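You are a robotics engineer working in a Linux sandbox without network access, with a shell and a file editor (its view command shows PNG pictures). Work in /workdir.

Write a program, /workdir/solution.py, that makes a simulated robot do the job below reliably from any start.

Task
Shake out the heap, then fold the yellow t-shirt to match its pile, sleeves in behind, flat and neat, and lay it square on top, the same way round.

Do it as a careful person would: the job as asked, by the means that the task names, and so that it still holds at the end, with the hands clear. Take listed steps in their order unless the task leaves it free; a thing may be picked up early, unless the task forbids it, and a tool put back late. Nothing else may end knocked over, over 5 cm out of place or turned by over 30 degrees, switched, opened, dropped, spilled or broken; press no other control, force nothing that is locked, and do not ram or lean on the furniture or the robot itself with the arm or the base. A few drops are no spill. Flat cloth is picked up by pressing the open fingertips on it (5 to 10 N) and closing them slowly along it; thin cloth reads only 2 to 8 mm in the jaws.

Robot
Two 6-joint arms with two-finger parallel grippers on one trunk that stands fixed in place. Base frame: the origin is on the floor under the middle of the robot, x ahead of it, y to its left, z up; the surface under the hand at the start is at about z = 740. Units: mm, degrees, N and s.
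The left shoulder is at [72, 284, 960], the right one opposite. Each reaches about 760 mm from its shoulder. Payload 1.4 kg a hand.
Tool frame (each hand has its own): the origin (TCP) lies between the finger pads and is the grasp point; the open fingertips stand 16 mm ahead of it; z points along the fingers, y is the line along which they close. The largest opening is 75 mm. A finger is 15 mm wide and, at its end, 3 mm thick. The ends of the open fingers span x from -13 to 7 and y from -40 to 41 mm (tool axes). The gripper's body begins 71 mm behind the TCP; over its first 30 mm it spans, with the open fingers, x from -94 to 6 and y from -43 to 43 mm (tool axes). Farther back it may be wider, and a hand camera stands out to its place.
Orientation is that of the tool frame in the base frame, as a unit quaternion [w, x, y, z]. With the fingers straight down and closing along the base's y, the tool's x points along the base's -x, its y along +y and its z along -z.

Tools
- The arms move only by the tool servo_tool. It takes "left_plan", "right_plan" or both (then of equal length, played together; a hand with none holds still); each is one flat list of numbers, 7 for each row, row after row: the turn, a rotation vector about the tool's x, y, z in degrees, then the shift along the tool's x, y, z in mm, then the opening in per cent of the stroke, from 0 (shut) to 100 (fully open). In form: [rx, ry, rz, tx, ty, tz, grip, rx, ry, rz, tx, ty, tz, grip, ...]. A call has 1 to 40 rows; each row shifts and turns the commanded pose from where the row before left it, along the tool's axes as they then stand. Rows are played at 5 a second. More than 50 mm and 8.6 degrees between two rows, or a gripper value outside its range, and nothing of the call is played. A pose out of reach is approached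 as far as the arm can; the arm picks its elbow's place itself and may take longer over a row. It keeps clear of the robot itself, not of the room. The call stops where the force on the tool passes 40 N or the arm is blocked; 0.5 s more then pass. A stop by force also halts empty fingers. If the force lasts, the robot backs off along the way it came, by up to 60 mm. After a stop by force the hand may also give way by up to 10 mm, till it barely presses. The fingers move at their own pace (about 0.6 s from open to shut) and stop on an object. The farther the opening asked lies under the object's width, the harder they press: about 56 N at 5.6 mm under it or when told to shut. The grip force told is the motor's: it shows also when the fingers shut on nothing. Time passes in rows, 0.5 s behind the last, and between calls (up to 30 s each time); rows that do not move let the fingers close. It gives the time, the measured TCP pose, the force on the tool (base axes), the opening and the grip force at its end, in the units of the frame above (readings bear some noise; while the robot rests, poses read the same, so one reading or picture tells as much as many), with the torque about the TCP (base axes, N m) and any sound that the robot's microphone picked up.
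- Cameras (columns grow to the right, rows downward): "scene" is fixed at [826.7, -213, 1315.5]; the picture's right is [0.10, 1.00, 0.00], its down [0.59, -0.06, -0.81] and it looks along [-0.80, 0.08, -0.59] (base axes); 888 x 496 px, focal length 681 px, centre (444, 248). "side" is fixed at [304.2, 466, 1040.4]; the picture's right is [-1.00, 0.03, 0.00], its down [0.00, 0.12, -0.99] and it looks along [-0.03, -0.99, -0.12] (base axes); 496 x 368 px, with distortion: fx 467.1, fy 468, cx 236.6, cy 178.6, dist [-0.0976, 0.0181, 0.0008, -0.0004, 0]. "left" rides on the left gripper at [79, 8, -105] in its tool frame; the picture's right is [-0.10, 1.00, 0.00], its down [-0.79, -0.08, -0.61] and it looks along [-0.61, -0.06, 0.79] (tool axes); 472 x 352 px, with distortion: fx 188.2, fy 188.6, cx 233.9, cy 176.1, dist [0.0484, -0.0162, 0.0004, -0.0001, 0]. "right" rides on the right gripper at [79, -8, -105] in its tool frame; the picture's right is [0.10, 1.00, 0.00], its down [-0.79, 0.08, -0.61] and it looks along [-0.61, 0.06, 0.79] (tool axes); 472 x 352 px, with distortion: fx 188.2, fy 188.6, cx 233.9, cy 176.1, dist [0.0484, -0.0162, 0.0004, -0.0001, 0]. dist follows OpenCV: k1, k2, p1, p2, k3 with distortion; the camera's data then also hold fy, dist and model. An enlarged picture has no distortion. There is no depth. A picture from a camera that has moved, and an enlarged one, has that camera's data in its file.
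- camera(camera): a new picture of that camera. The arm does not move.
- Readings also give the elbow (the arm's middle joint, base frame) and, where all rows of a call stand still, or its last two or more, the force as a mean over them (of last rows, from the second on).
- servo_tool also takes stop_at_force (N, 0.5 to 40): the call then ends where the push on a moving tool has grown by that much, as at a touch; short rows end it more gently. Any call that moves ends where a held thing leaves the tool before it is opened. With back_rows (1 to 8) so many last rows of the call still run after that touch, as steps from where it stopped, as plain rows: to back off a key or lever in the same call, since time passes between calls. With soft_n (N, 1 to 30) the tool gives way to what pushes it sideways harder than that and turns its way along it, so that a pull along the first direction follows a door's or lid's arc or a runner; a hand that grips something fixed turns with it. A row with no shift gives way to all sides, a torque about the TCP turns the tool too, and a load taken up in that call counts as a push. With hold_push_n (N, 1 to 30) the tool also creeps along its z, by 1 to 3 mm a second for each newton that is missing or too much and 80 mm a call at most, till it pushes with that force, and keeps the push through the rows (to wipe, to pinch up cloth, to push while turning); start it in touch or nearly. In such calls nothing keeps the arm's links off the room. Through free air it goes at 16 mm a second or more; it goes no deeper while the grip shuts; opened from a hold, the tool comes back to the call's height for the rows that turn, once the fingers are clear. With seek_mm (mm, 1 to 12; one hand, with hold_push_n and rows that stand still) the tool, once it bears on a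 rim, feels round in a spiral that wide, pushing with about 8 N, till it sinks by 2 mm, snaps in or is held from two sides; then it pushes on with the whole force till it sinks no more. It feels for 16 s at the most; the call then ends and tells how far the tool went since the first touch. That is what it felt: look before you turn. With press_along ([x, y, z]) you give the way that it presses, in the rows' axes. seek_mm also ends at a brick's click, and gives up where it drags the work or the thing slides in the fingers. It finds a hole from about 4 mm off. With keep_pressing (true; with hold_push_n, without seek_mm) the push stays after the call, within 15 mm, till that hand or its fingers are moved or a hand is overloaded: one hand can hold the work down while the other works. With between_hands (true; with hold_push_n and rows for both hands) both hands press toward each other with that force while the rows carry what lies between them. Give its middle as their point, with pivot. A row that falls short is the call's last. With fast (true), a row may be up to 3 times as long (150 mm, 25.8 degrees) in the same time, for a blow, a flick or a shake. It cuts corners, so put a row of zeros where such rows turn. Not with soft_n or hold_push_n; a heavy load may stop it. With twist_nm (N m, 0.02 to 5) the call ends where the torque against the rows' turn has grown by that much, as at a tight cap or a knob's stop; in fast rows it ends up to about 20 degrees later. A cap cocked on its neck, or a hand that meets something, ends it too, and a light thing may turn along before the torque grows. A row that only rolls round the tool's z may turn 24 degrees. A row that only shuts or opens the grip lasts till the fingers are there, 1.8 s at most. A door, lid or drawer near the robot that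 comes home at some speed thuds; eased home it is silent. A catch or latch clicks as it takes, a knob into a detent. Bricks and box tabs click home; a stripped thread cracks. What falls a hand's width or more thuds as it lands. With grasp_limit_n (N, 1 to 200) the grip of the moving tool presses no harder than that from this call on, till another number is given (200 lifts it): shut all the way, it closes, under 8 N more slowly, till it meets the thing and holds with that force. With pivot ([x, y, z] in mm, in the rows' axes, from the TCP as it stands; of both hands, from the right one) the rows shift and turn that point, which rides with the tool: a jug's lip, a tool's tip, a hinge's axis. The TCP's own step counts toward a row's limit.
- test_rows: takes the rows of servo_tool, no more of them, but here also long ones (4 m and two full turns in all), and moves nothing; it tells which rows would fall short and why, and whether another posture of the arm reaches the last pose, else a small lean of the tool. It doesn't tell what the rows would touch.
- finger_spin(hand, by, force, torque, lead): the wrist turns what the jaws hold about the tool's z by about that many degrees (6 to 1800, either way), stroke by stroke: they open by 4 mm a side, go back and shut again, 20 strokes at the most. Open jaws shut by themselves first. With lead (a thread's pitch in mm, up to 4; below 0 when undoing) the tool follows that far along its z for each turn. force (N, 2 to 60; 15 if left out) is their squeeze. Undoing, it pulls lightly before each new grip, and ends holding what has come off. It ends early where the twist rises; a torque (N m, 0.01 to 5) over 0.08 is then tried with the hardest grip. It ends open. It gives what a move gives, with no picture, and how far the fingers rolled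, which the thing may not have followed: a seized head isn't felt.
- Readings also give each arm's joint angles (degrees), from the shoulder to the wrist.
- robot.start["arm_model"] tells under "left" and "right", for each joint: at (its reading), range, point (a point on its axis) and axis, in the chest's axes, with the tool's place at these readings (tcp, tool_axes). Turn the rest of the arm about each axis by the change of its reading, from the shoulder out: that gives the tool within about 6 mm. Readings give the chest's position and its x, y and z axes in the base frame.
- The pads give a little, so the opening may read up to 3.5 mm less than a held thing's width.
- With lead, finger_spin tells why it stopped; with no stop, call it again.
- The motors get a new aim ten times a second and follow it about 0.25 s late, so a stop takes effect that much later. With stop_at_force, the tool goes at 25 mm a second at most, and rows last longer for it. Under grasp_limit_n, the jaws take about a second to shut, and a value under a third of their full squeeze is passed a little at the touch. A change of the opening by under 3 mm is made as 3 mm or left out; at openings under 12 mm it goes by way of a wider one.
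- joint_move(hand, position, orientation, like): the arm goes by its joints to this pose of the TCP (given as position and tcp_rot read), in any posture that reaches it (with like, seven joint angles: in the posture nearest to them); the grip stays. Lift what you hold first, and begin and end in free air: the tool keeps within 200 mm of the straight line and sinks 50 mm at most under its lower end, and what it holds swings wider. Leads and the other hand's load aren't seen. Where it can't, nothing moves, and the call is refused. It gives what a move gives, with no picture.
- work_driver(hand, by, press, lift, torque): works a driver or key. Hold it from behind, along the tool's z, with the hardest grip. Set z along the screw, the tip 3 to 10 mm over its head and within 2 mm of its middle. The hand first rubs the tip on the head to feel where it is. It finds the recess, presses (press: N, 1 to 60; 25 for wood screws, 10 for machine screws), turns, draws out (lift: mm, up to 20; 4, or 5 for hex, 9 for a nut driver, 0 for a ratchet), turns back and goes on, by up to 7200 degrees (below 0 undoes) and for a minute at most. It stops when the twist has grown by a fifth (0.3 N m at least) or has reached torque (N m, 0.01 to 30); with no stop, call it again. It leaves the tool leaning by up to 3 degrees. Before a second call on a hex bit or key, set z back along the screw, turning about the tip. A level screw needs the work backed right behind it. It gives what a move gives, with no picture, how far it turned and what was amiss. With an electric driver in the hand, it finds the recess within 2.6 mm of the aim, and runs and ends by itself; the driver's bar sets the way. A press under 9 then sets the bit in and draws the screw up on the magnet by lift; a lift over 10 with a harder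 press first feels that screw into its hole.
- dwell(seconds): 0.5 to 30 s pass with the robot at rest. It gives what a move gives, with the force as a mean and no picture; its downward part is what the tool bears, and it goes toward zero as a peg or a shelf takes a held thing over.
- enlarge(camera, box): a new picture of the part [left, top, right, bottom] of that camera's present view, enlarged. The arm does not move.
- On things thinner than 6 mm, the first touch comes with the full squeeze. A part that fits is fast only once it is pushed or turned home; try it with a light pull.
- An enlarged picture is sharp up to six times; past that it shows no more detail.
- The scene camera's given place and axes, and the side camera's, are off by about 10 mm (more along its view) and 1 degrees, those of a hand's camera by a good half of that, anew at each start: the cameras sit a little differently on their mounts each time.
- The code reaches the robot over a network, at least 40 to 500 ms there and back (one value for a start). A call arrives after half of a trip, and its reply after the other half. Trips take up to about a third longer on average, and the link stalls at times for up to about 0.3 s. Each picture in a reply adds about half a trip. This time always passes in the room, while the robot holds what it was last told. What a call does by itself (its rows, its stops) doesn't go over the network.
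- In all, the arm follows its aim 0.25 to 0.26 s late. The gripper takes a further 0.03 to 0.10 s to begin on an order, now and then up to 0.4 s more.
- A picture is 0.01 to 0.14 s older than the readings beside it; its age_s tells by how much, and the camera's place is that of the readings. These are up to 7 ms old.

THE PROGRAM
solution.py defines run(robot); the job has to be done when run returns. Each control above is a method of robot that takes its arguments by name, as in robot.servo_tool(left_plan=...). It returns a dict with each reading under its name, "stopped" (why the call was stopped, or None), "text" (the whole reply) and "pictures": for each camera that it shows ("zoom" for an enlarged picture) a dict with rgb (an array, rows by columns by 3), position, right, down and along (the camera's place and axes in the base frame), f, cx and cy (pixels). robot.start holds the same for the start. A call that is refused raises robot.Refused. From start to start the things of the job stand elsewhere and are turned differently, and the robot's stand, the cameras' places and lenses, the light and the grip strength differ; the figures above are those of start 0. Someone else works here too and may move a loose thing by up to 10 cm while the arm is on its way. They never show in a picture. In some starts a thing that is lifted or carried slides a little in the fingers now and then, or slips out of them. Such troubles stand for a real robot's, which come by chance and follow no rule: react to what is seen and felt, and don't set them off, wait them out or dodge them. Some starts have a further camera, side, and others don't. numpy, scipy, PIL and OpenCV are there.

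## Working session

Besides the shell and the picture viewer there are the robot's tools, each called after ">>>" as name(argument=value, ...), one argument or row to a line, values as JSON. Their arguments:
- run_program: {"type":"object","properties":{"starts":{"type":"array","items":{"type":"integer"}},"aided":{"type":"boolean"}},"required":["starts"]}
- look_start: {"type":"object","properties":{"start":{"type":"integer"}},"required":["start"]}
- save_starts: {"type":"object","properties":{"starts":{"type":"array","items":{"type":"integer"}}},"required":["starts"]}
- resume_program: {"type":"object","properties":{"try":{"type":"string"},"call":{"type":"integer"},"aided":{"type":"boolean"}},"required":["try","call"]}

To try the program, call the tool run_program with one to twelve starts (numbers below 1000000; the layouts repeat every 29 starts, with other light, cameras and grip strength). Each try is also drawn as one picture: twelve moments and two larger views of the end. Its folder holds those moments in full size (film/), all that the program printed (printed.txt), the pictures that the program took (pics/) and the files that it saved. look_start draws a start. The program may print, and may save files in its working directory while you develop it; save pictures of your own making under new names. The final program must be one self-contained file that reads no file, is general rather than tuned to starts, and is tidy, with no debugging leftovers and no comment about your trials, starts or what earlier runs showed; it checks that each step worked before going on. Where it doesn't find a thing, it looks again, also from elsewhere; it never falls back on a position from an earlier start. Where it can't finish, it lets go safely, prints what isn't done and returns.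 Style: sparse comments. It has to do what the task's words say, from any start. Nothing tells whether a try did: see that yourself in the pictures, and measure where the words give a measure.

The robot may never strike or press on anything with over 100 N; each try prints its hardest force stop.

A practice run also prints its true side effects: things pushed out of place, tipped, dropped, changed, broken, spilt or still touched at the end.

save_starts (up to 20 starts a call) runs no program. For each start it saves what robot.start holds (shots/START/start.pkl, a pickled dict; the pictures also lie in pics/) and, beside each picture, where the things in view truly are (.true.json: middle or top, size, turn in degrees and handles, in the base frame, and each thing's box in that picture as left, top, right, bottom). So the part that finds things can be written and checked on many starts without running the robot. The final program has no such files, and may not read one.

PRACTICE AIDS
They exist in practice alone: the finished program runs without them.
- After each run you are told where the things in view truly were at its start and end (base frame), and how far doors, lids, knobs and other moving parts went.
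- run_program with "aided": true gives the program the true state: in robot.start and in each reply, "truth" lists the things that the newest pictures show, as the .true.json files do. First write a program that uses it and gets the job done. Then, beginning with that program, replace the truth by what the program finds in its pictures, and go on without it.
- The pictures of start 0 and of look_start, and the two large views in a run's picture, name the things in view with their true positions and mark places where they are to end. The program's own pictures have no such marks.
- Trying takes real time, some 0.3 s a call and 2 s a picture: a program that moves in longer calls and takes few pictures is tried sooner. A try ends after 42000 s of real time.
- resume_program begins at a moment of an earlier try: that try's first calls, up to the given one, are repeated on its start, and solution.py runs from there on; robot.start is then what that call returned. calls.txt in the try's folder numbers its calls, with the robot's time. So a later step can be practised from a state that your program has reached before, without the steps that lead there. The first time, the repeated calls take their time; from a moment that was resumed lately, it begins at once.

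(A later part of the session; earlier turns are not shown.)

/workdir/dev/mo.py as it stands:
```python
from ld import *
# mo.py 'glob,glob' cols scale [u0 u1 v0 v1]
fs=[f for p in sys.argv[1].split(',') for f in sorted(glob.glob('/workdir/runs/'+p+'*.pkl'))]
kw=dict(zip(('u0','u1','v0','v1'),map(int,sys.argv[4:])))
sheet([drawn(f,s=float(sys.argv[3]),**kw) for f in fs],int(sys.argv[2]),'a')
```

```bash
cd /workdir/runs; cut -c1-170 053_start0/log.txt
```

```text
== cal #43 t=46 real 105 top 852.0 open 0.21
== find #51 t=78 real 133 top 852.0 open 0.21 (471, 641, 91) (476, 634, 93)
    box [458. 639.] theta 92 [157. 190.] fill 0.94
    level 50.0
== shirt #57 t=83 real 139 top 852.0 open 0.21
    fit 16.21 19.85 20.0 0.22 False [ 15. 415.] [97. 25.]
    aim left [ 4. -6.] 0.95 [ 1. -4.  8.]
    aim right [ 2. -0.] 0.97 [ 4. -2.  5.]
pressed  #62 t=88.9 l uv [167. 388. 746.] err [-2. 13. 22.] F [1. 1. 7.] open 30.3 st [20. -0. -0.]
pressed  #62 t=88.9 r uv [ 30. 516. 742.] err [ 3.  6. 16.] F [-0.  1.  9.] open 30.0 st [-0. -0. -7.]
closed   #63 t=90.4 l uv [158. 389. 746.] err [ 2. 18. 25.] F [ 0. -0.  4.] open 3.3 st [20. -0. -0.]
closed   #63 t=90.4 r uv [ 37. 511. 741.] err [ 0. 10. 18.] F [-1.  1. 11.] open 2.7 st [-0. -0. -7.]
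pinched  #64 t=91.2 l uv [156. 383. 756.] err [2. 2. 2.] F [ 1. -3. -0.] open 3.3 st [20. -0. -0.]
pinched  #64 t=91.2 r uv [ 31. 501. 746.] err [-7. -1. -6.] F [1. 0. 0.] open 2.7 st [-0. -0. -7.]
    stretch 222.45 215.49
    stretch 272.45 265.66
    stretch 322.45 317.12
    stretch 372.45 366.94
    stretch 422.45 408.35
    stretch 472.45 435.63
hung     #71 t=99.8 l uv [ 238.  320. 1178.] err [-2. 17.  9.] F [-0.  3. -2.] open 3.0 st [ 45.  -0. -30.]
hung     #71 t=99.8 r uv [ 226.  755. 1170.] err [ 14. -19.   0.] F [ 0. -4.  1.] open 3.0 st [ 69.  -0. -54.]
    lane [330. 573.] [-54. 550.] 437.63
laid     #75 t=107.6 l uv [-36. 348. 759.] err [ 5. 16. 13.] F [ 0. -1. -0.] open 3.0 st [ 30. -25. -30.]
laid     #75 t=107.6 r uv [-68. 759. 748.] err [-1. -9.  2.] F [-0. -4.  1.] open 3.0 st [  1.  -0. -79.]
== shirt #84 t=118 real 649 top 764.0 open 0.66
    fit 10.73 14.39 4.69 0.7 True [-204.  567.] [ 99. -14.]
    aim left [-2. -2.] 0.98 [ 5. -3.  3.]
    aim right [ 8. -2.] 0.97 [2. 3. 7.]
pressed  #88 t=122.7 l uv [159. 381. 747.] err [ 1. 10. 23.] F [ 0. -0.  9.] open 34.8 st [ 22.  -2. -20.]
pressed  #88 t=122.7 r uv [187. 652. 746.] err [ 8.  3. 22.] F [-0.  0.  7.] open 35.1 st [  6. -10.  79.]
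closed   #89 t=124.1 l uv [155. 382. 744.] err [15. 10. 23.] F [ 2. -1.  8.] open 0.0 st [ 22.  -2. -20.]
closed   #89 t=124.1 r uv [181. 647. 742.] err [14.  6. 23.] F [ 1. -0.  8.] open 2.4 st [  6. -10.  79.]
pinched  #90 t=125.0 l uv [146. 384. 762.] err [4. 2. 4.] F [ 2. -3. -1.] open 0.0 st [ 22.  -2. -20.]
pinched  #90 t=125.0 r uv [175. 645. 760.] err [ 2. -2.  4.] F [-2. -2.  1.] open 2.4 st [  6. -10.  79.]
    aim left [ 8. -0.] 0.96 [ 4. -0.  9.]
pressed  #93 t=128.2 l uv [156. 386. 745.] err [-2.  8. 22.] F [-0. -2. 10.] open 34.8 st [ 21.   1. -19.]
closed   #94 t=129.7 l uv [154. 389. 744.] err [13.  9. 24.] F [ 1. -1.  7.] open 2.7 st [ 21.   1. -19.]
pinched  #95 t=130.6 l uv [146. 392. 765.] err [4. 0. 8.] F [ 1. -3.  0.] open 2.7 st [ 21.   1. -19.]
    stretch 275.06 269.14
    stretch 295.06 279.19
    stretch 315.06 289.64
hung     #99 t=135.4 l uv [ 148.  419. 1167.] err [ 5.  8. -3.] F [-1.  4.  0.] open 2.7 st [ 63.  -0. -17.]
hung     #99 t=135.4 r uv [ 176.  707. 1164.] err [  8. -17.  -7.] F [-1. -4. -0.] open 2.4 st [55. -0. 76.]
    lane [-69. 546.] [348. 542.] 291.64
laid     #103 t=144.3 l uv [343. 400. 755.] err [-3.  4.  9.] F [-1. -2.  1.] open 2.4 st [30. -0.  7.]
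laid     #103 t=144.3 r uv [349. 686. 753.] err [-0. -1.  7.] F [-0. -1.  1.] open 2.4 st [34. -0. 95.]
== shirt #112 t=154 real 1005 top 766.0 open 0.97
    fit 5.24 7.11 4.5 1.02 False [-24. 547.] [100.   2.]
    side -1.0 1679 475 -405.27 -97.87 [198. 146. 144.]
    edge [ 75. 732.] [-184.  102.]
    aim right [4. 6.] 0.94 [ 4. -6.  4.]
pressed  #115 t=158.5 r uv [ 79. 734. 746.] err [ 1. 11. 22.] F [-1.  1.  9.] open 35.1 st [ 13.  18. -51.]
closed   #116 t=159.9 r uv [ 83. 725. 744.] err [ 2. 18. 24.] F [-1.  2.  7.] open 3.0 st [ 13.  18. -51.]
pinched  #117 t=160.8 r uv [ 85. 716. 763.] err [0. 0. 6.] F [-1. -2. -0.] open 3.0 st [ 13.  18. -51.]
    held at 168.68 104.58
folded   #118 t=163.1 r uv [ 85. 570. 759.] err [6. 2. 7.] F [-0. -1.  1.] open 3.0 st [ 33. -24. -65.]
== shirt #126 t=171 real 1162 top 773.0 open 0.79
    side -1.0 0 10 -401.04 -100.3 [ 99. 109. 123.]
    side 1.0 1607 261 58.95 -422.47 [191. 143. 140.]
pressed  #129 t=175.8 r uv [ 86. 482. 741.] err [ 5.  4. 14.] F [-1. -1.  7.] open 75.0 st [-0. -0. 14.]
slid     #131 t=178.5 r uv [ 90. 555. 740.] err [ 1. -7. 17.] F [-1. -3.  5.] open 75.0 st [-0. -0. -9.]
== shirt #139 t=185 real 1285 top 776.0 open 0.73
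    side 1.0 1715 545 -11.76 -432.04 [212. 177. 152.]
    edge [ 46. 418.] [195. 104.]
    aim right [-2. -0.] 0.97 [1. 1. 6.]
pressed  #143 t=190.4 r uv [ 43. 410. 742.] err [ 3.  2. 12.] F [ 1. -2. 11.] open 36.6 st [  8.  -5. -59.]
closed   #144 t=191.9 r uv [ 47. 428. 740.] err [ 2.  4. 13.] F [-1. -2. 10.] open 2.1 st [  8.  -5. -59.]
pinched  #145 t=192.8 r uv [ 39. 423. 752.] err [-7. -2. -3.] F [-0.  0. -1.] open 2.1 st [  7.  -5. -59.]
    held at 190.68 96.73
folded   #146 t=195.6 r uv [ 73. 610. 757.] err [-0. -1.  4.] F [-1. -2. -0.] open 1.8 st [-15.  14. -65.]
== shirt #154 t=203 real 1482 top 775.0 open 0.61
    side 1.0 0 0 -11.76 -432.04 [110. 112. 112.]
    box [176. 578.] theta 173 [215. 380.] fill 0.93
pressed  #156 t=207.4 r uv [174. 580. 743.] err [ 6.  3. 15.] F [ 0. -0.  7.] open 74.7 st [-0. -0. 52.]
slid     #158 t=212.7 r uv [ 76. 576. 742.] err [12.  6. 11.] F [3. 2. 6.] open 74.7 st [ -0.  -0. -54.]
== shirt #166 t=220 real 1672 top 779.0 open 0.58
    box [ 99. 588.] theta 127 [221. 361.] fill 0.90
pressed  #169 t=224.5 r uv [ 99. 590. 740.] err [ 5.  4. 17.] F [0. 0. 7.] open 74.7 st [-0. -0. 34.]
slid     #171 t=228.4 r uv [ 87. 573. 741.] err [16. 13. 17.] F [2. 1. 8.] open 74.7 st [ -0.  -0. -38.]
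== shirt #179 t=235 real 1849 top 775.0 open 0.57
    box [ 88. 578.] theta 77 [217. 367.] fill 0.89
pressed  #182 t=240.6 r uv [ 87. 578. 741.] err [ 4.  6. 17.] F [0. 2. 8.] open 74.7 st [-0. -0. 43.]
slid     #184 t=244.5 r uv [ 90. 576. 742.] err [19. 14. 18.] F [2. 2. 8.] open 74.7 st [ -0.  -0. -42.]
== shirt #192 t=251 real 1965 top 791.0 open 0.53
    box [ 79. 585.] theta 23 [224. 341.] fill 0.85
pressed  #194 t=255.2 r uv [ 79. 585. 743.] err [ 4.  6. 12.] F [-0.  1.  5.] open 74.7 st [-0. -0.  7.]
slid     #196 t=258.9 r uv [ 92. 447. 744.] err [14. 13.  9.] F [1. 2. 6.] open 74.7 st [-0. -0. -2.]
== shirt #204 t=265 real 2109 top 790.0 open 0.54
    box [ 92. 462.] theta 352 [223. 352.] fill 0.85
pressed  #207 t=270.1 r uv [ 94. 464. 741.] err [ 2.  6. 13.] F [-0.  1.  5.] open 74.7 st [-0. -0. -3.]
slid     #209 t=272.9 r uv [ 88. 462. 741.] err [11. 10. 13.] F [1. 1. 9.] open 74.7 st [-0. -0.  6.]
== shirt #217 t=279 real 2230 top 785.0 open 0.54
    aim left [-0. -4.] 0.95 [ 2. -1.  6.]
    aim right [12. -6.] 0.96 [ 1. -1.  2.]
pressed  #221 t=284.1 l uv [251. 387. 746.] err [ 1.  9. 22.] F [-0. -1. 10.] open 43.8 st [ 22.   1. -26.]
pressed  #221 t=284.1 r uv [234. 537. 747.] err [ 7.  3. 18.] F [1. 3. 5.] open 33.9 st [-1. 31. 86.]
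closed   #222 t=285.6 l uv [230. 405. 746.] err [ 1. 18. 25.] F [1. 2. 6.] open 2.7 st [ 22.   1. -26.]
closed   #222 t=285.6 r uv [225. 529. 745.] err [10.  2. 19.] F [2. 2. 5.] open 0.0 st [-1. 31. 86.]
pinched  #223 t=286.5 l uv [232. 397. 762.] err [-0.  0.  4.] F [-1.  1.  0.] open 2.7 st [ 22.   1. -26.]
pinched  #223 t=286.5 r uv [219. 529. 753.] err [ 0. -2. -6.] F [-1. -1. -0.] open 0.0 st [-1. 31. 86.]
    aim right [22. -2.] 0.95 [ 7. -5.  6.]
pressed  #226 t=289.6 r uv [234. 532. 748.] err [ 5.  3. 19.] F [1. 2. 4.] open 33.9 st [-3. 32. 86.]
closed   #227 t=291.1 r uv [225. 522. 746.] err [ 8.  1. 21.] F [1. 2. 6.] open 2.1 st [-3. 32. 86.]
pinched  #228 t=292.0 r uv [219. 521. 752.] err [-2. -3. -7.] F [ 0. -0.  1.] open 2.1 st [-3. 32. 86.]
halved   #229 t=295.5 l uv [-72. 439. 767.] err [5. 9. 9.] F [ 0. -2.  2.] open 2.7 st [ 58. -25. -30.]
halved   #229 t=295.5 r uv [-26. 548. 764.] err [5. 3. 6.] F [ 1. -0.  1.] open 1.8 st [-28.   2.  57.]
== shirt #238 t=305 real 2453 top 798.0 open 0.29
== find #242 t=309 real 2456 top 798.0 open 0.29 (474, 641, 90) (476, 634, 93)
    box [-42. 492.] theta 191 [231. 166.] fill 0.93
== find #246 t=313 real 2459 top 798.0 open 0.29 (474, 641, 90) (476, 634, 93)
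    box [460. 641.] theta 90 [161. 191.] fill 0.93
on pile  #248 t=317.3 r uv [396. 602. 775.] err [17. 10. 44.] F [0. 0. 2.] open 0.0 st [58. -0. 90.]
drawn    #250 t=322.9 r uv [151. 401. 740.] err [10.  9.  9.] F [ 2.  1. -0.] open 0.0 st [32. -0. 90.]
== find #255 t=328 real 2480 top 798.0 open 0.29 (244, 510, 109) (300, 492, 94)
    box [245. 487.] theta 109 [190. 210.] fill 0.86
    push [  1  54 150] [301. 614.] 187.33
behind   #257 t=332.5 r uv [161. 401. 753.] err [1. 1. 0.] F [ 0. -0.  0.] open 0.0 st [ 32.   2. -90.]
pushed   #258 t=338.0 r uv [362. 548. 752.] err [ 0. -1.  3.] F [-1. -1.  0.] open 0.0 st [ 48. -12. -90.]
== find #263 t=344 real 2497 top 798.0 open 0.29 (366, 651, 164) (414, 639, 136)
    box [371. 649.] theta 157 [163. 203.] fill 0.89
== find #267 t=347 real 2500 top 798.0 open 0.29 (366, 651, 164) (414, 639, 136)
    box [377. 657.] theta 157 [165. 207.] fill 0.89
    push [ 2 54 60] [436. 658.] 188.74
behind   #269 t=351.5 r uv [238. 656. 754.] err [-2.  1.  1.] F [-0. -1.  1.] open 0.0 st [46. 14. 90.]
pushed   #270 t=354.2 r uv [359. 597. 758.] err [-1.  6. 11.] F [-2. -1.  2.] open 0.0 st [50.  4. 90.]
== find #275 t=360 real 2513 top 798.0 open 0.29 (475, 634, 188) (460, 639, 147)
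    box [449. 641.] theta 178 [174. 215.] fill 0.83
    push [ 2 45 30] [478. 647.] 191.54
behind   #277 t=363.8 r uv [320. 603. 754.] err [-1.  4.  1.] F [-1. -1.  1.] open 0.0 st [51.  6. 90.]
pushed   #278 t=366.5 r uv [404. 586. 759.] err [ 0.  5. 11.] F [-1. -1.  1.] open 0.0 st [54.  2. 90.]
== find #283 t=372 real 2525 top 798.0 open 0.29 (511, 636, 198) (486, 643, 154)
    box [485. 646.] theta 192 [179. 224.] fill 0.83
on pile  #285 t=376.7 r uv [422. 606. 775.] err [19.  9. 45.] F [2. 1. 2.] open 0.0 st [58. -0. 90.]
drawn    #287 t=382.6 r uv [135. 501. 770.] err [32. 28. 43.] F [0. 1. 6.] open 0.0 st [34. -0. 90.]
== find #292 t=388 real 2547 top 798.0 open 0.29 (232, 552, 203) (209, 561, 158)
    box [195. 543.] theta 210 [187. 210.] fill 0.82
== find #296 t=392 real 2551 top 798.0 open 0.29 (232, 552, 203) (209, 561, 158)
    box [-39. 493.] theta 189 [232. 164.] fill 0.93
    aim left [-0.  4.] 0.98 [ 5. -4.  7.]
    aim right [ 2. -4.] 0.97 [6. 1. 1.]
pressed  #300 t=397.2 l uv [ 48. 409. 750.] err [-3. 12. 27.] F [ 1. -6. 10.] open 39.6 st [ 37.  -0. -15.]
pressed  #300 t=397.2 r uv [ 13. 587. 742.] err [ 5.  5. 12.] F [ 1. -0.  4.] open 44.1 st [-12.  -0.  47.]
closed   #301 t=398.7 l uv [ 23. 415. 750.] err [-6. 22. 30.] F [-0. -0.  5.] open 3.6 st [ 37.  -0. -15.]
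closed   #301 t=398.7 r uv [ -4. 579. 744.] err [ 8.  4. 16.] F [2. 2. 9.] open 8.7 st [-12.  -0.  47.]
pinched  #302 t=399.6 l uv [ 27. 407. 763.] err [-2. -1.  3.] F [ 1. -3.  0.] open 3.6 st [ 37.  -0. -15.]
pinched  #302 t=399.6 r uv [ -7. 571. 753.] err [ 4. -6. -4.] F [-0.  1.  0.] open 7.8 st [-12.  -0.  47.]
    held at [-96. -50.] [ 74. -45.]
laid     #303 t=404.3 l uv [286. 482. 808.] err [-6. -1.  4.] F [-1.  4. -0.] open 3.3 st [37. -0. 31.]
laid     #303 t=404.3 r uv [198. 636. 806.] err [-2.  1.  2.] F [-2. -2.  0.] open 7.8 st [ 3. -0. 86.]
== find #309 t=412 real 2708 top 813.0 open 0.31 (232, 552, 203) (209, 561, 158)
    box [190. 528.] theta 210 [208. 216.] fill 0.90
    push [  2 -45 105] [292. 529.] 164.41
behind   #311 t=416.3 r uv [ 57. 505. 754.] err [-2.  1.  1.] F [-0. -0.  1.] open 0.0 st [32.  7. 90.]
pushed   #312 t=420.5 r uv [219. 601. 752.] err [-3.  7.  5.] F [-2.  0.  1.] open 0.0 st [39. 22. 90.]
== find #317 t=426 real 2792 top 813.0 open 0.31 (359, 544, 168) (344, 556, 123)
    box [321. 547.] theta 173 [214. 209.] fill 0.92
    push [  1 -45 180] [454. 647.] 94.47
behind   #319 t=430.4 r uv [258. 444. 754.] err [-4. -1.  1.] F [ 0. -0.  1.] open 0.0 st [ 36. -21. -90.]
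pushed   #320 t=436.1 r uv [383. 691. 753.] err [-1.  5.  5.] F [-3. -3.  2.] open 0.0 st [ 58.   2. -90.]
== find #325 t=442 real 2913 top 811.0 open 0.31 (507, 684, 114) (499, 704, 75)
    box [494. 712.] theta 123 [239. 216.] fill 0.82
== find #329 t=445 real 2916 top 811.0 open 0.31 (507, 684, 114) (499, 704, 75)
    box [493. 713.] theta 125 [237. 220.] fill 0.82
END 445.1 home [458. 639.] pile [493. 713.] -33.017086029052734
```

View /workdir/runs/053_start0/film.png

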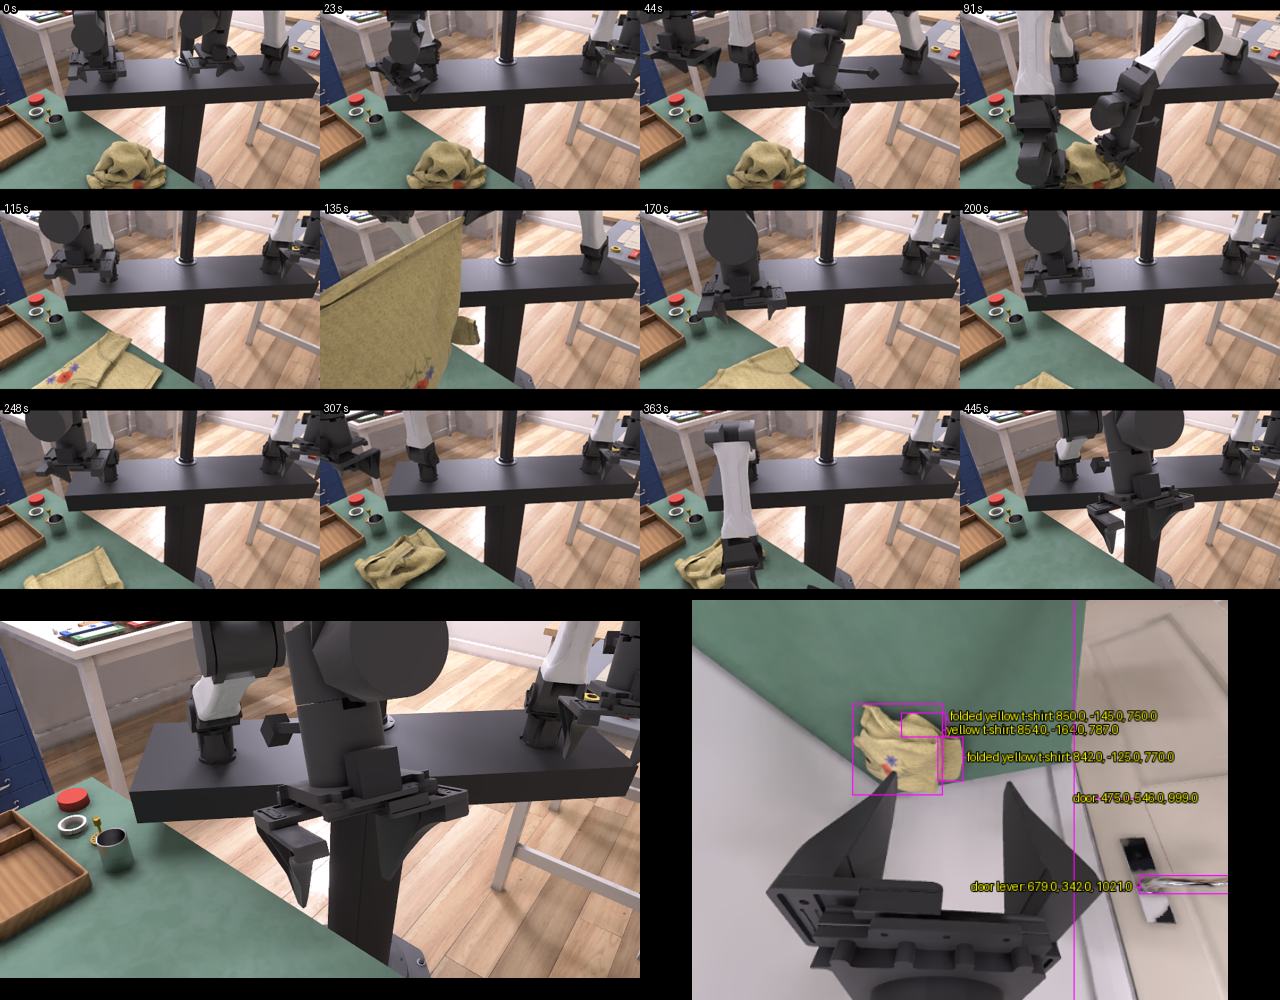

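```bash
cd /workdir/dev; python3 mo.py '053_start0/v*shirt' 4 2.0 -250 560 300 850; nproc
```

```text
2
```

View /workdir/v/a.jpg

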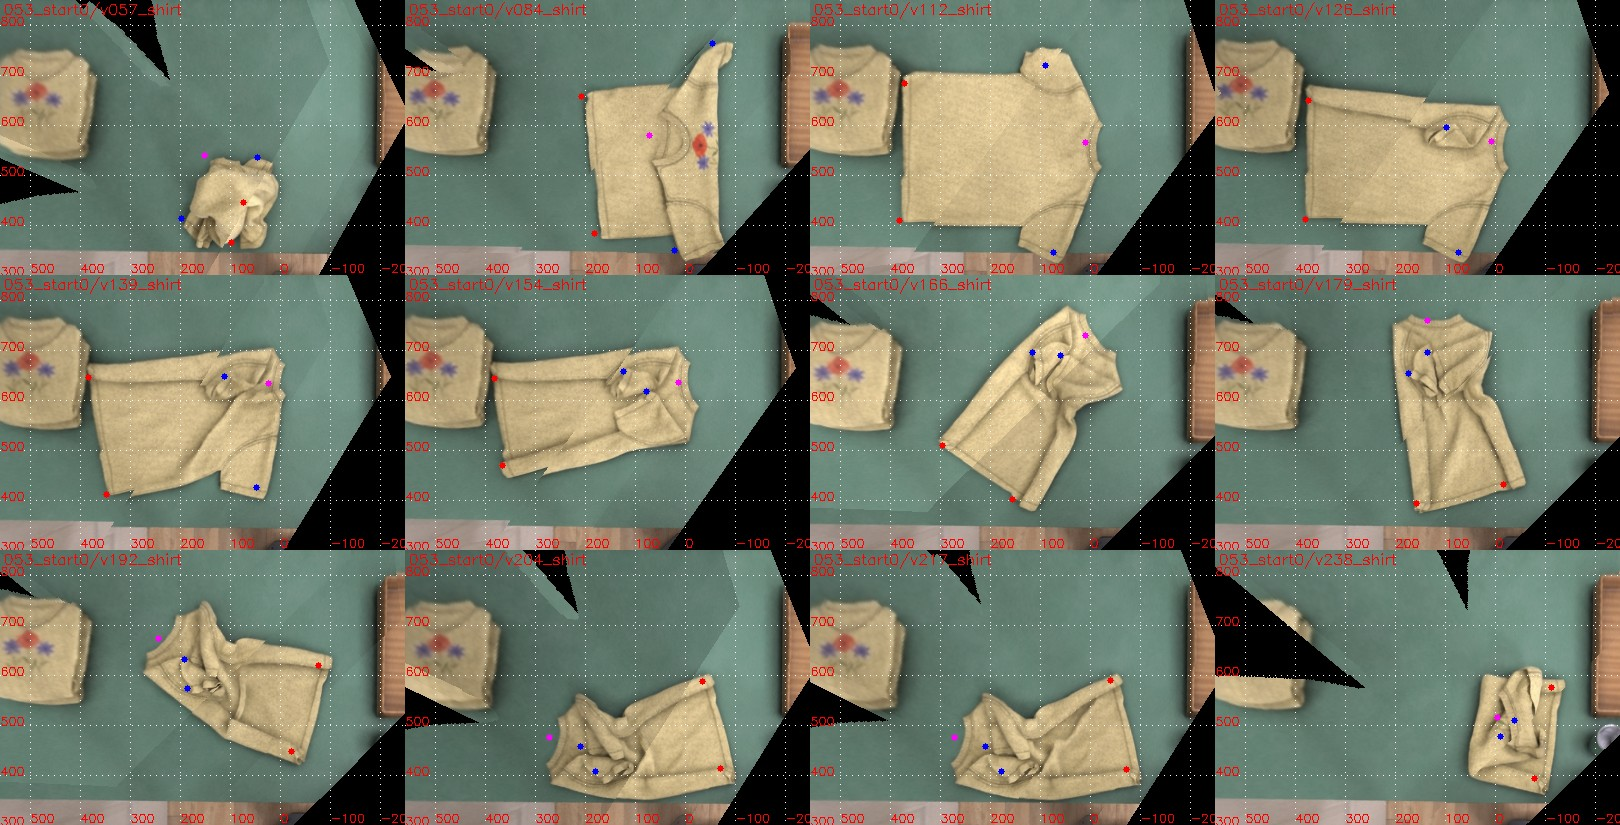

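```bash
cd /workdir/dev; python3 mo.py '053_start3/v*shirt,053_start3/v*find' 4 2.0 -250 560 300 850; cd ../runs; grep -v "^pressed\|^closed\|stretch" 053_start3/log.txt | cut -c1-150
```

```text
== cal #43 t=45 real 78 top 852.0 open 0.21
== find #51 t=73 real 108 top 852.0 open 0.21 (509, 546, 87) (513, 540, 89)
    box [508. 547.] theta 90 [153. 187.] fill 0.95
    level 48.0
== shirt #57 t=79 real 113 top 852.0 open 0.21
    fit 15.88 20.0 20.0 0.22 True [191. 537.] [-95. -31.]
    aim left [ 2. -4.] 0.96 [2. 1. 4.]
    aim right [ 2. -0.] 0.96 [ 0. -1.  4.]
pinched  #63 t=86.0 l uv [166. 398. 757.] err [6. 1. 2.] F [ 1. -2. -1.] open 2.2 st [22.  0.  0.]
pinched  #63 t=86.0 r uv [ 47. 522. 747.] err [-5.  1. -5.] F [ 1.  2. -0.] open 3.0 st [ 0. -0. -7.]
hung     #70 t=94.5 l uv [ 241.  347. 1173.] err [ 1. 25.  3.] F [-1.  6.  1.] open 2.2 st [ 48.   0. -30.]
hung     #70 t=94.5 r uv [ 227.  775. 1168.] err [ 13. -18.  -2.] F [ 0. -7. -1.] open 3.0 st [ 74.  -0. -52.]
    lane [317. 588.] [-68. 566.] 430.95
laid     #74 t=102.4 l uv [-53. 368. 758.] err [ 2. 17. 11.] F [-0.  3. -1.] open 2.2 st [ 32. -25. -30.]
laid     #74 t=102.4 r uv [-76. 778. 753.] err [ 4. -4.  7.] F [-0. -4.  1.] open 3.0 st [  5.  -0. -78.]
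== shirt #83 t=112 real 666 top 764.0 open 0.66
    fit 11.26 17.36 3.85 0.69 False [-212.  607.] [100.  10.]
    aim left [-2.  4.] 0.98 [ 9. -1. 16.]
    aim right [-2. -2.] 0.96 [ 3.  5. 10.]
pinched  #89 t=120.0 l uv [148. 502. 765.] err [-3.  0.  4.] F [-0. -0. -0.] open 1.9 st [49. -5. -7.]
pinched  #89 t=120.0 r uv [134. 774. 763.] err [-0. -0.  4.] F [-1. -2.  1.] open 3.0 st [ 33. -23.  23.]
hung     #93 t=125.3 l uv [ 259.  401. 1168.] err [-4. 12. -3.] F [-1.  4.  2.] open 1.9 st [59.  0. 14.]
hung     #93 t=125.3 r uv [ 199.  701. 1173.] err [  7. -15.   3.] F [-2. -4. -1.] open 3.0 st [60. -0. 47.]
    lane [327. 626.] [-113.  531.] 307.43
laid     #97 t=133.2 l uv [-79. 397. 761.] err [ 1. 17. 15.] F [-1.  3. -1.] open 1.9 st [ 42. -25. -18.]
laid     #97 t=133.2 r uv [-140.  679.  751.] err [ 5. -2.  5.] F [ 0. -0.  1.] open 3.0 st [ 0. -0. 12.]
== shirt #106 t=143 real 967 top 768.0 open 0.94
    fit 5.46 11.8 3.63 0.98 False [240. 611.] [-98. -19.]
    side 1.0 2151 495 -425.23 -51.04 [226. 147. 149.]
    edge [103. 798.] [209. 100.]
    aim right [ 4. -0.] 0.95 [2. 3. 5.]
pinched  #111 t=149.6 r uv [103. 794. 762.] err [-2. -1.  3.] F [-1. -3.  0.] open 2.2 st [ 32.  28. -31.]
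    held at 202.8 103.34
folded   #112 t=152.6 r uv [157. 586. 760.] err [5. 2. 7.] F [0. 0. 1.] open 2.2 st [ 26. -32. -55.]
== shirt #120 t=160 real 1122 top 768.0 open 0.72
    side 1.0 0 22 -425.84 -53.51 [ 79.  87. 126.]
    side -1.0 1023 353 23.26 -294.37 [186. 141. 141.]
slid     #124 t=166.9 r uv [133. 566. 743.] err [ 3. -3. 14.] F [-0. -1.  4.] open 74.7 st [ 0. -0.  2.]
== shirt #132 t=174 real 1223 top 768.0 open 0.72
    side -1.0 1046 339 -14.58 -268.19 [188. 143. 140.]
    edge [200. 467.] [-172.   87.]
    aim right [-0. -2.] 0.98 [4. 5. 7.]
pinched  #137 t=180.2 r uv [185. 473. 749.] err [-3. -3. -6.] F [ 2.  0. -1.] open 4.1 st [ 0. -9.  1.]
    held at 162.5 97.96
folded   #138 t=182.5 r uv [147. 603. 756.] err [ 1. -1.  3.] F [0. 1. 1.] open 4.1 st [ -3.  35. -47.]
== shirt #146 t=190 real 1376 top 771.0 open 0.61
    side -1.0 0 131 -14.58 -268.19 [ 96. 104. 132.]
    edge [-72. 431.] [-114.  354.]
    aim right [-0. -0.] 0.98 [-1.  1.  3.]
pinched  #153 t=198.6 r uv [-76. 437. 757.] err [-4. -4. -0.] F [ 0.  0. -1.] open 2.2 st [ -8. -24. -50.]
    held at 106.06 356.38
folded   #154 t=200.7 r uv [-76. 460. 756.] err [ 0. -0.  3.] F [ 1. -2.  1.] open 2.2 st [-31.  27. -44.]
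== shirt #162 t=208 real 1576 top 772.0 open 0.6
    side -1.0 0 0 -14.58 -268.19 [ 98. 105. 111.]
    box [ 34. 590.] theta 21 [209. 375.] fill 0.93
slid     #167 t=215.8 r uv [ 98. 468. 742.] err [ 9. 14. 12.] F [-0.  3.  9.] open 74.4 st [ 0. -0. -2.]
== shirt #175 t=222 real 1717 top 772.0 open 0.59
    box [ 99. 483.] theta 0 [222. 371.] fill 0.88
    aim left [-0.  2.] 0.95 [11.  6.  7.]
    aim right [ 2. -0.] 0.97 [-1.  3.  4.]
pinched  #181 t=230.0 l uv [246. 400. 763.] err [ 2. -0.  6.] F [-0. -1.  1.] open 3.3 st [ 22.  -3. -17.]
pinched  #181 t=230.0 r uv [255. 529. 751.] err [-0. -7. -7.] F [-0.  0. -1.] open 1.1 st [ 7. 33. 97.]
halved   #182 t=233.8 l uv [-45. 421. 766.] err [4. 5. 8.] F [ 1. -3.  1.] open 3.3 st [ 50. -25. -30.]
halved   #182 t=233.8 r uv [-49. 547. 764.] err [2. 1. 6.] F [-0.  1.  1.] open 1.1 st [-19.   8.  59.]
== shirt #191 t=243 real 1941 top 801.0 open 0.39
== find #195 t=247 real 1944 top 801.0 open 0.39 (509, 546, 87) (513, 540, 89)
    box [  3. 462.] theta 160 [228. 236.] fill 0.84
== find #199 t=251 real 1948 top 801.0 open 0.39 (509, 546, 87) (513, 540, 89)
    box [506. 548.] theta 87 [154. 188.] fill 0.94
on pile  #201 t=255.4 r uv [438. 517. 775.] err [21.  7. 44.] F [-1. -1.  3.] open 0.0 st [58. -0. 90.]
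drawn    #203 t=260.3 r uv [201. 439. 735.] err [-2. -4.  4.] F [-3. -1.  4.] open 0.0 st [58. -0. 90.]
== find #208 t=266 real 2054 top 799.0 open 0.38 (337, 497, 90) (387, 491, 86)
    box [351. 501.] theta 90 [175. 184.] fill 0.93
== find #212 t=269 real 2058 top 799.0 open 0.38 (337, 497, 90) (387, 491, 86)
    box [354. 503.] theta 90 [184. 187.] fill 0.89
on pile  #214 t=273.8 r uv [332. 490. 772.] err [20.  7. 36.] F [-2. -0.  5.] open 0.0 st [58. -0. 90.]
drawn    #216 t=276.5 r uv [250. 459. 771.] err [21.  9. 34.] F [1. 0. 3.] open 0.0 st [58. -0. 90.]
== find #221 t=282 real 2074 top 799.0 open 0.38 (258, 469, 92) (305, 465, 89)
    box [273. 475.] theta 91 [186. 181.] fill 0.94
    push [  1  54 135] [363. 564.] 161.85
behind   #223 t=286.3 r uv [167. 418. 757.] err [-0. -0.  4.] F [-1. -0.  2.] open 0.0 st [ 32.  10. -90.]
pushed   #224 t=291.7 r uv [393. 478. 749.] err [ 0. -4.  5.] F [-1. -0.  0.] open 0.0 st [ 48. -10. -90.]
== find #229 t=297 real 2093 top 799.0 open 0.38 (396, 557, 155) (418, 551, 137)
    box [402. 566.] theta 152 [158. 179.] fill 0.96
    push [ 1 54 15] [406. 581.] 160.03
behind   #231 t=301.5 r uv [400. 443. 760.] err [ 1. -4.  7.] F [-2.  0.  1.] open 0.0 st [ 51.  -7. -90.]
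pushed   #232 t=304.1 r uv [438. 498. 757.] err [ 6. -3. 14.] F [-1. -1.  1.] open 0.0 st [ 53.  -5. -90.]
== find #237 t=310 real 2106 top 799.0 open 0.38 (407, 587, 165) (428, 586, 146)
    box [413. 597.] theta 162 [160. 178.] fill 0.97
on pile  #239 t=314.5 r uv [385. 577. 775.] err [20.  8. 43.] F [0. 0. 2.] open 0.0 st [58. -0. 90.]
drawn    #241 t=319.0 r uv [202. 451. 769.] err [29. 21. 36.] F [0. 0. 6.] open 0.0 st [49. -0. 90.]
== find #246 t=325 real 2126 top 799.0 open 0.38 (228, 468, 165) (250, 469, 146)
    box [235. 476.] theta 163 [164. 181.] fill 0.95
== find #250 t=328 real 2130 top 799.0 open 0.38 (228, 468, 165) (250, 469, 146)
    box [-32. 458.] theta 152 [222. 223.] fill 0.86
GAVE UP the cloth lies out of reach
END 334.8 home [508. 547.] pile [235. 476.] -72.75854110717772
```

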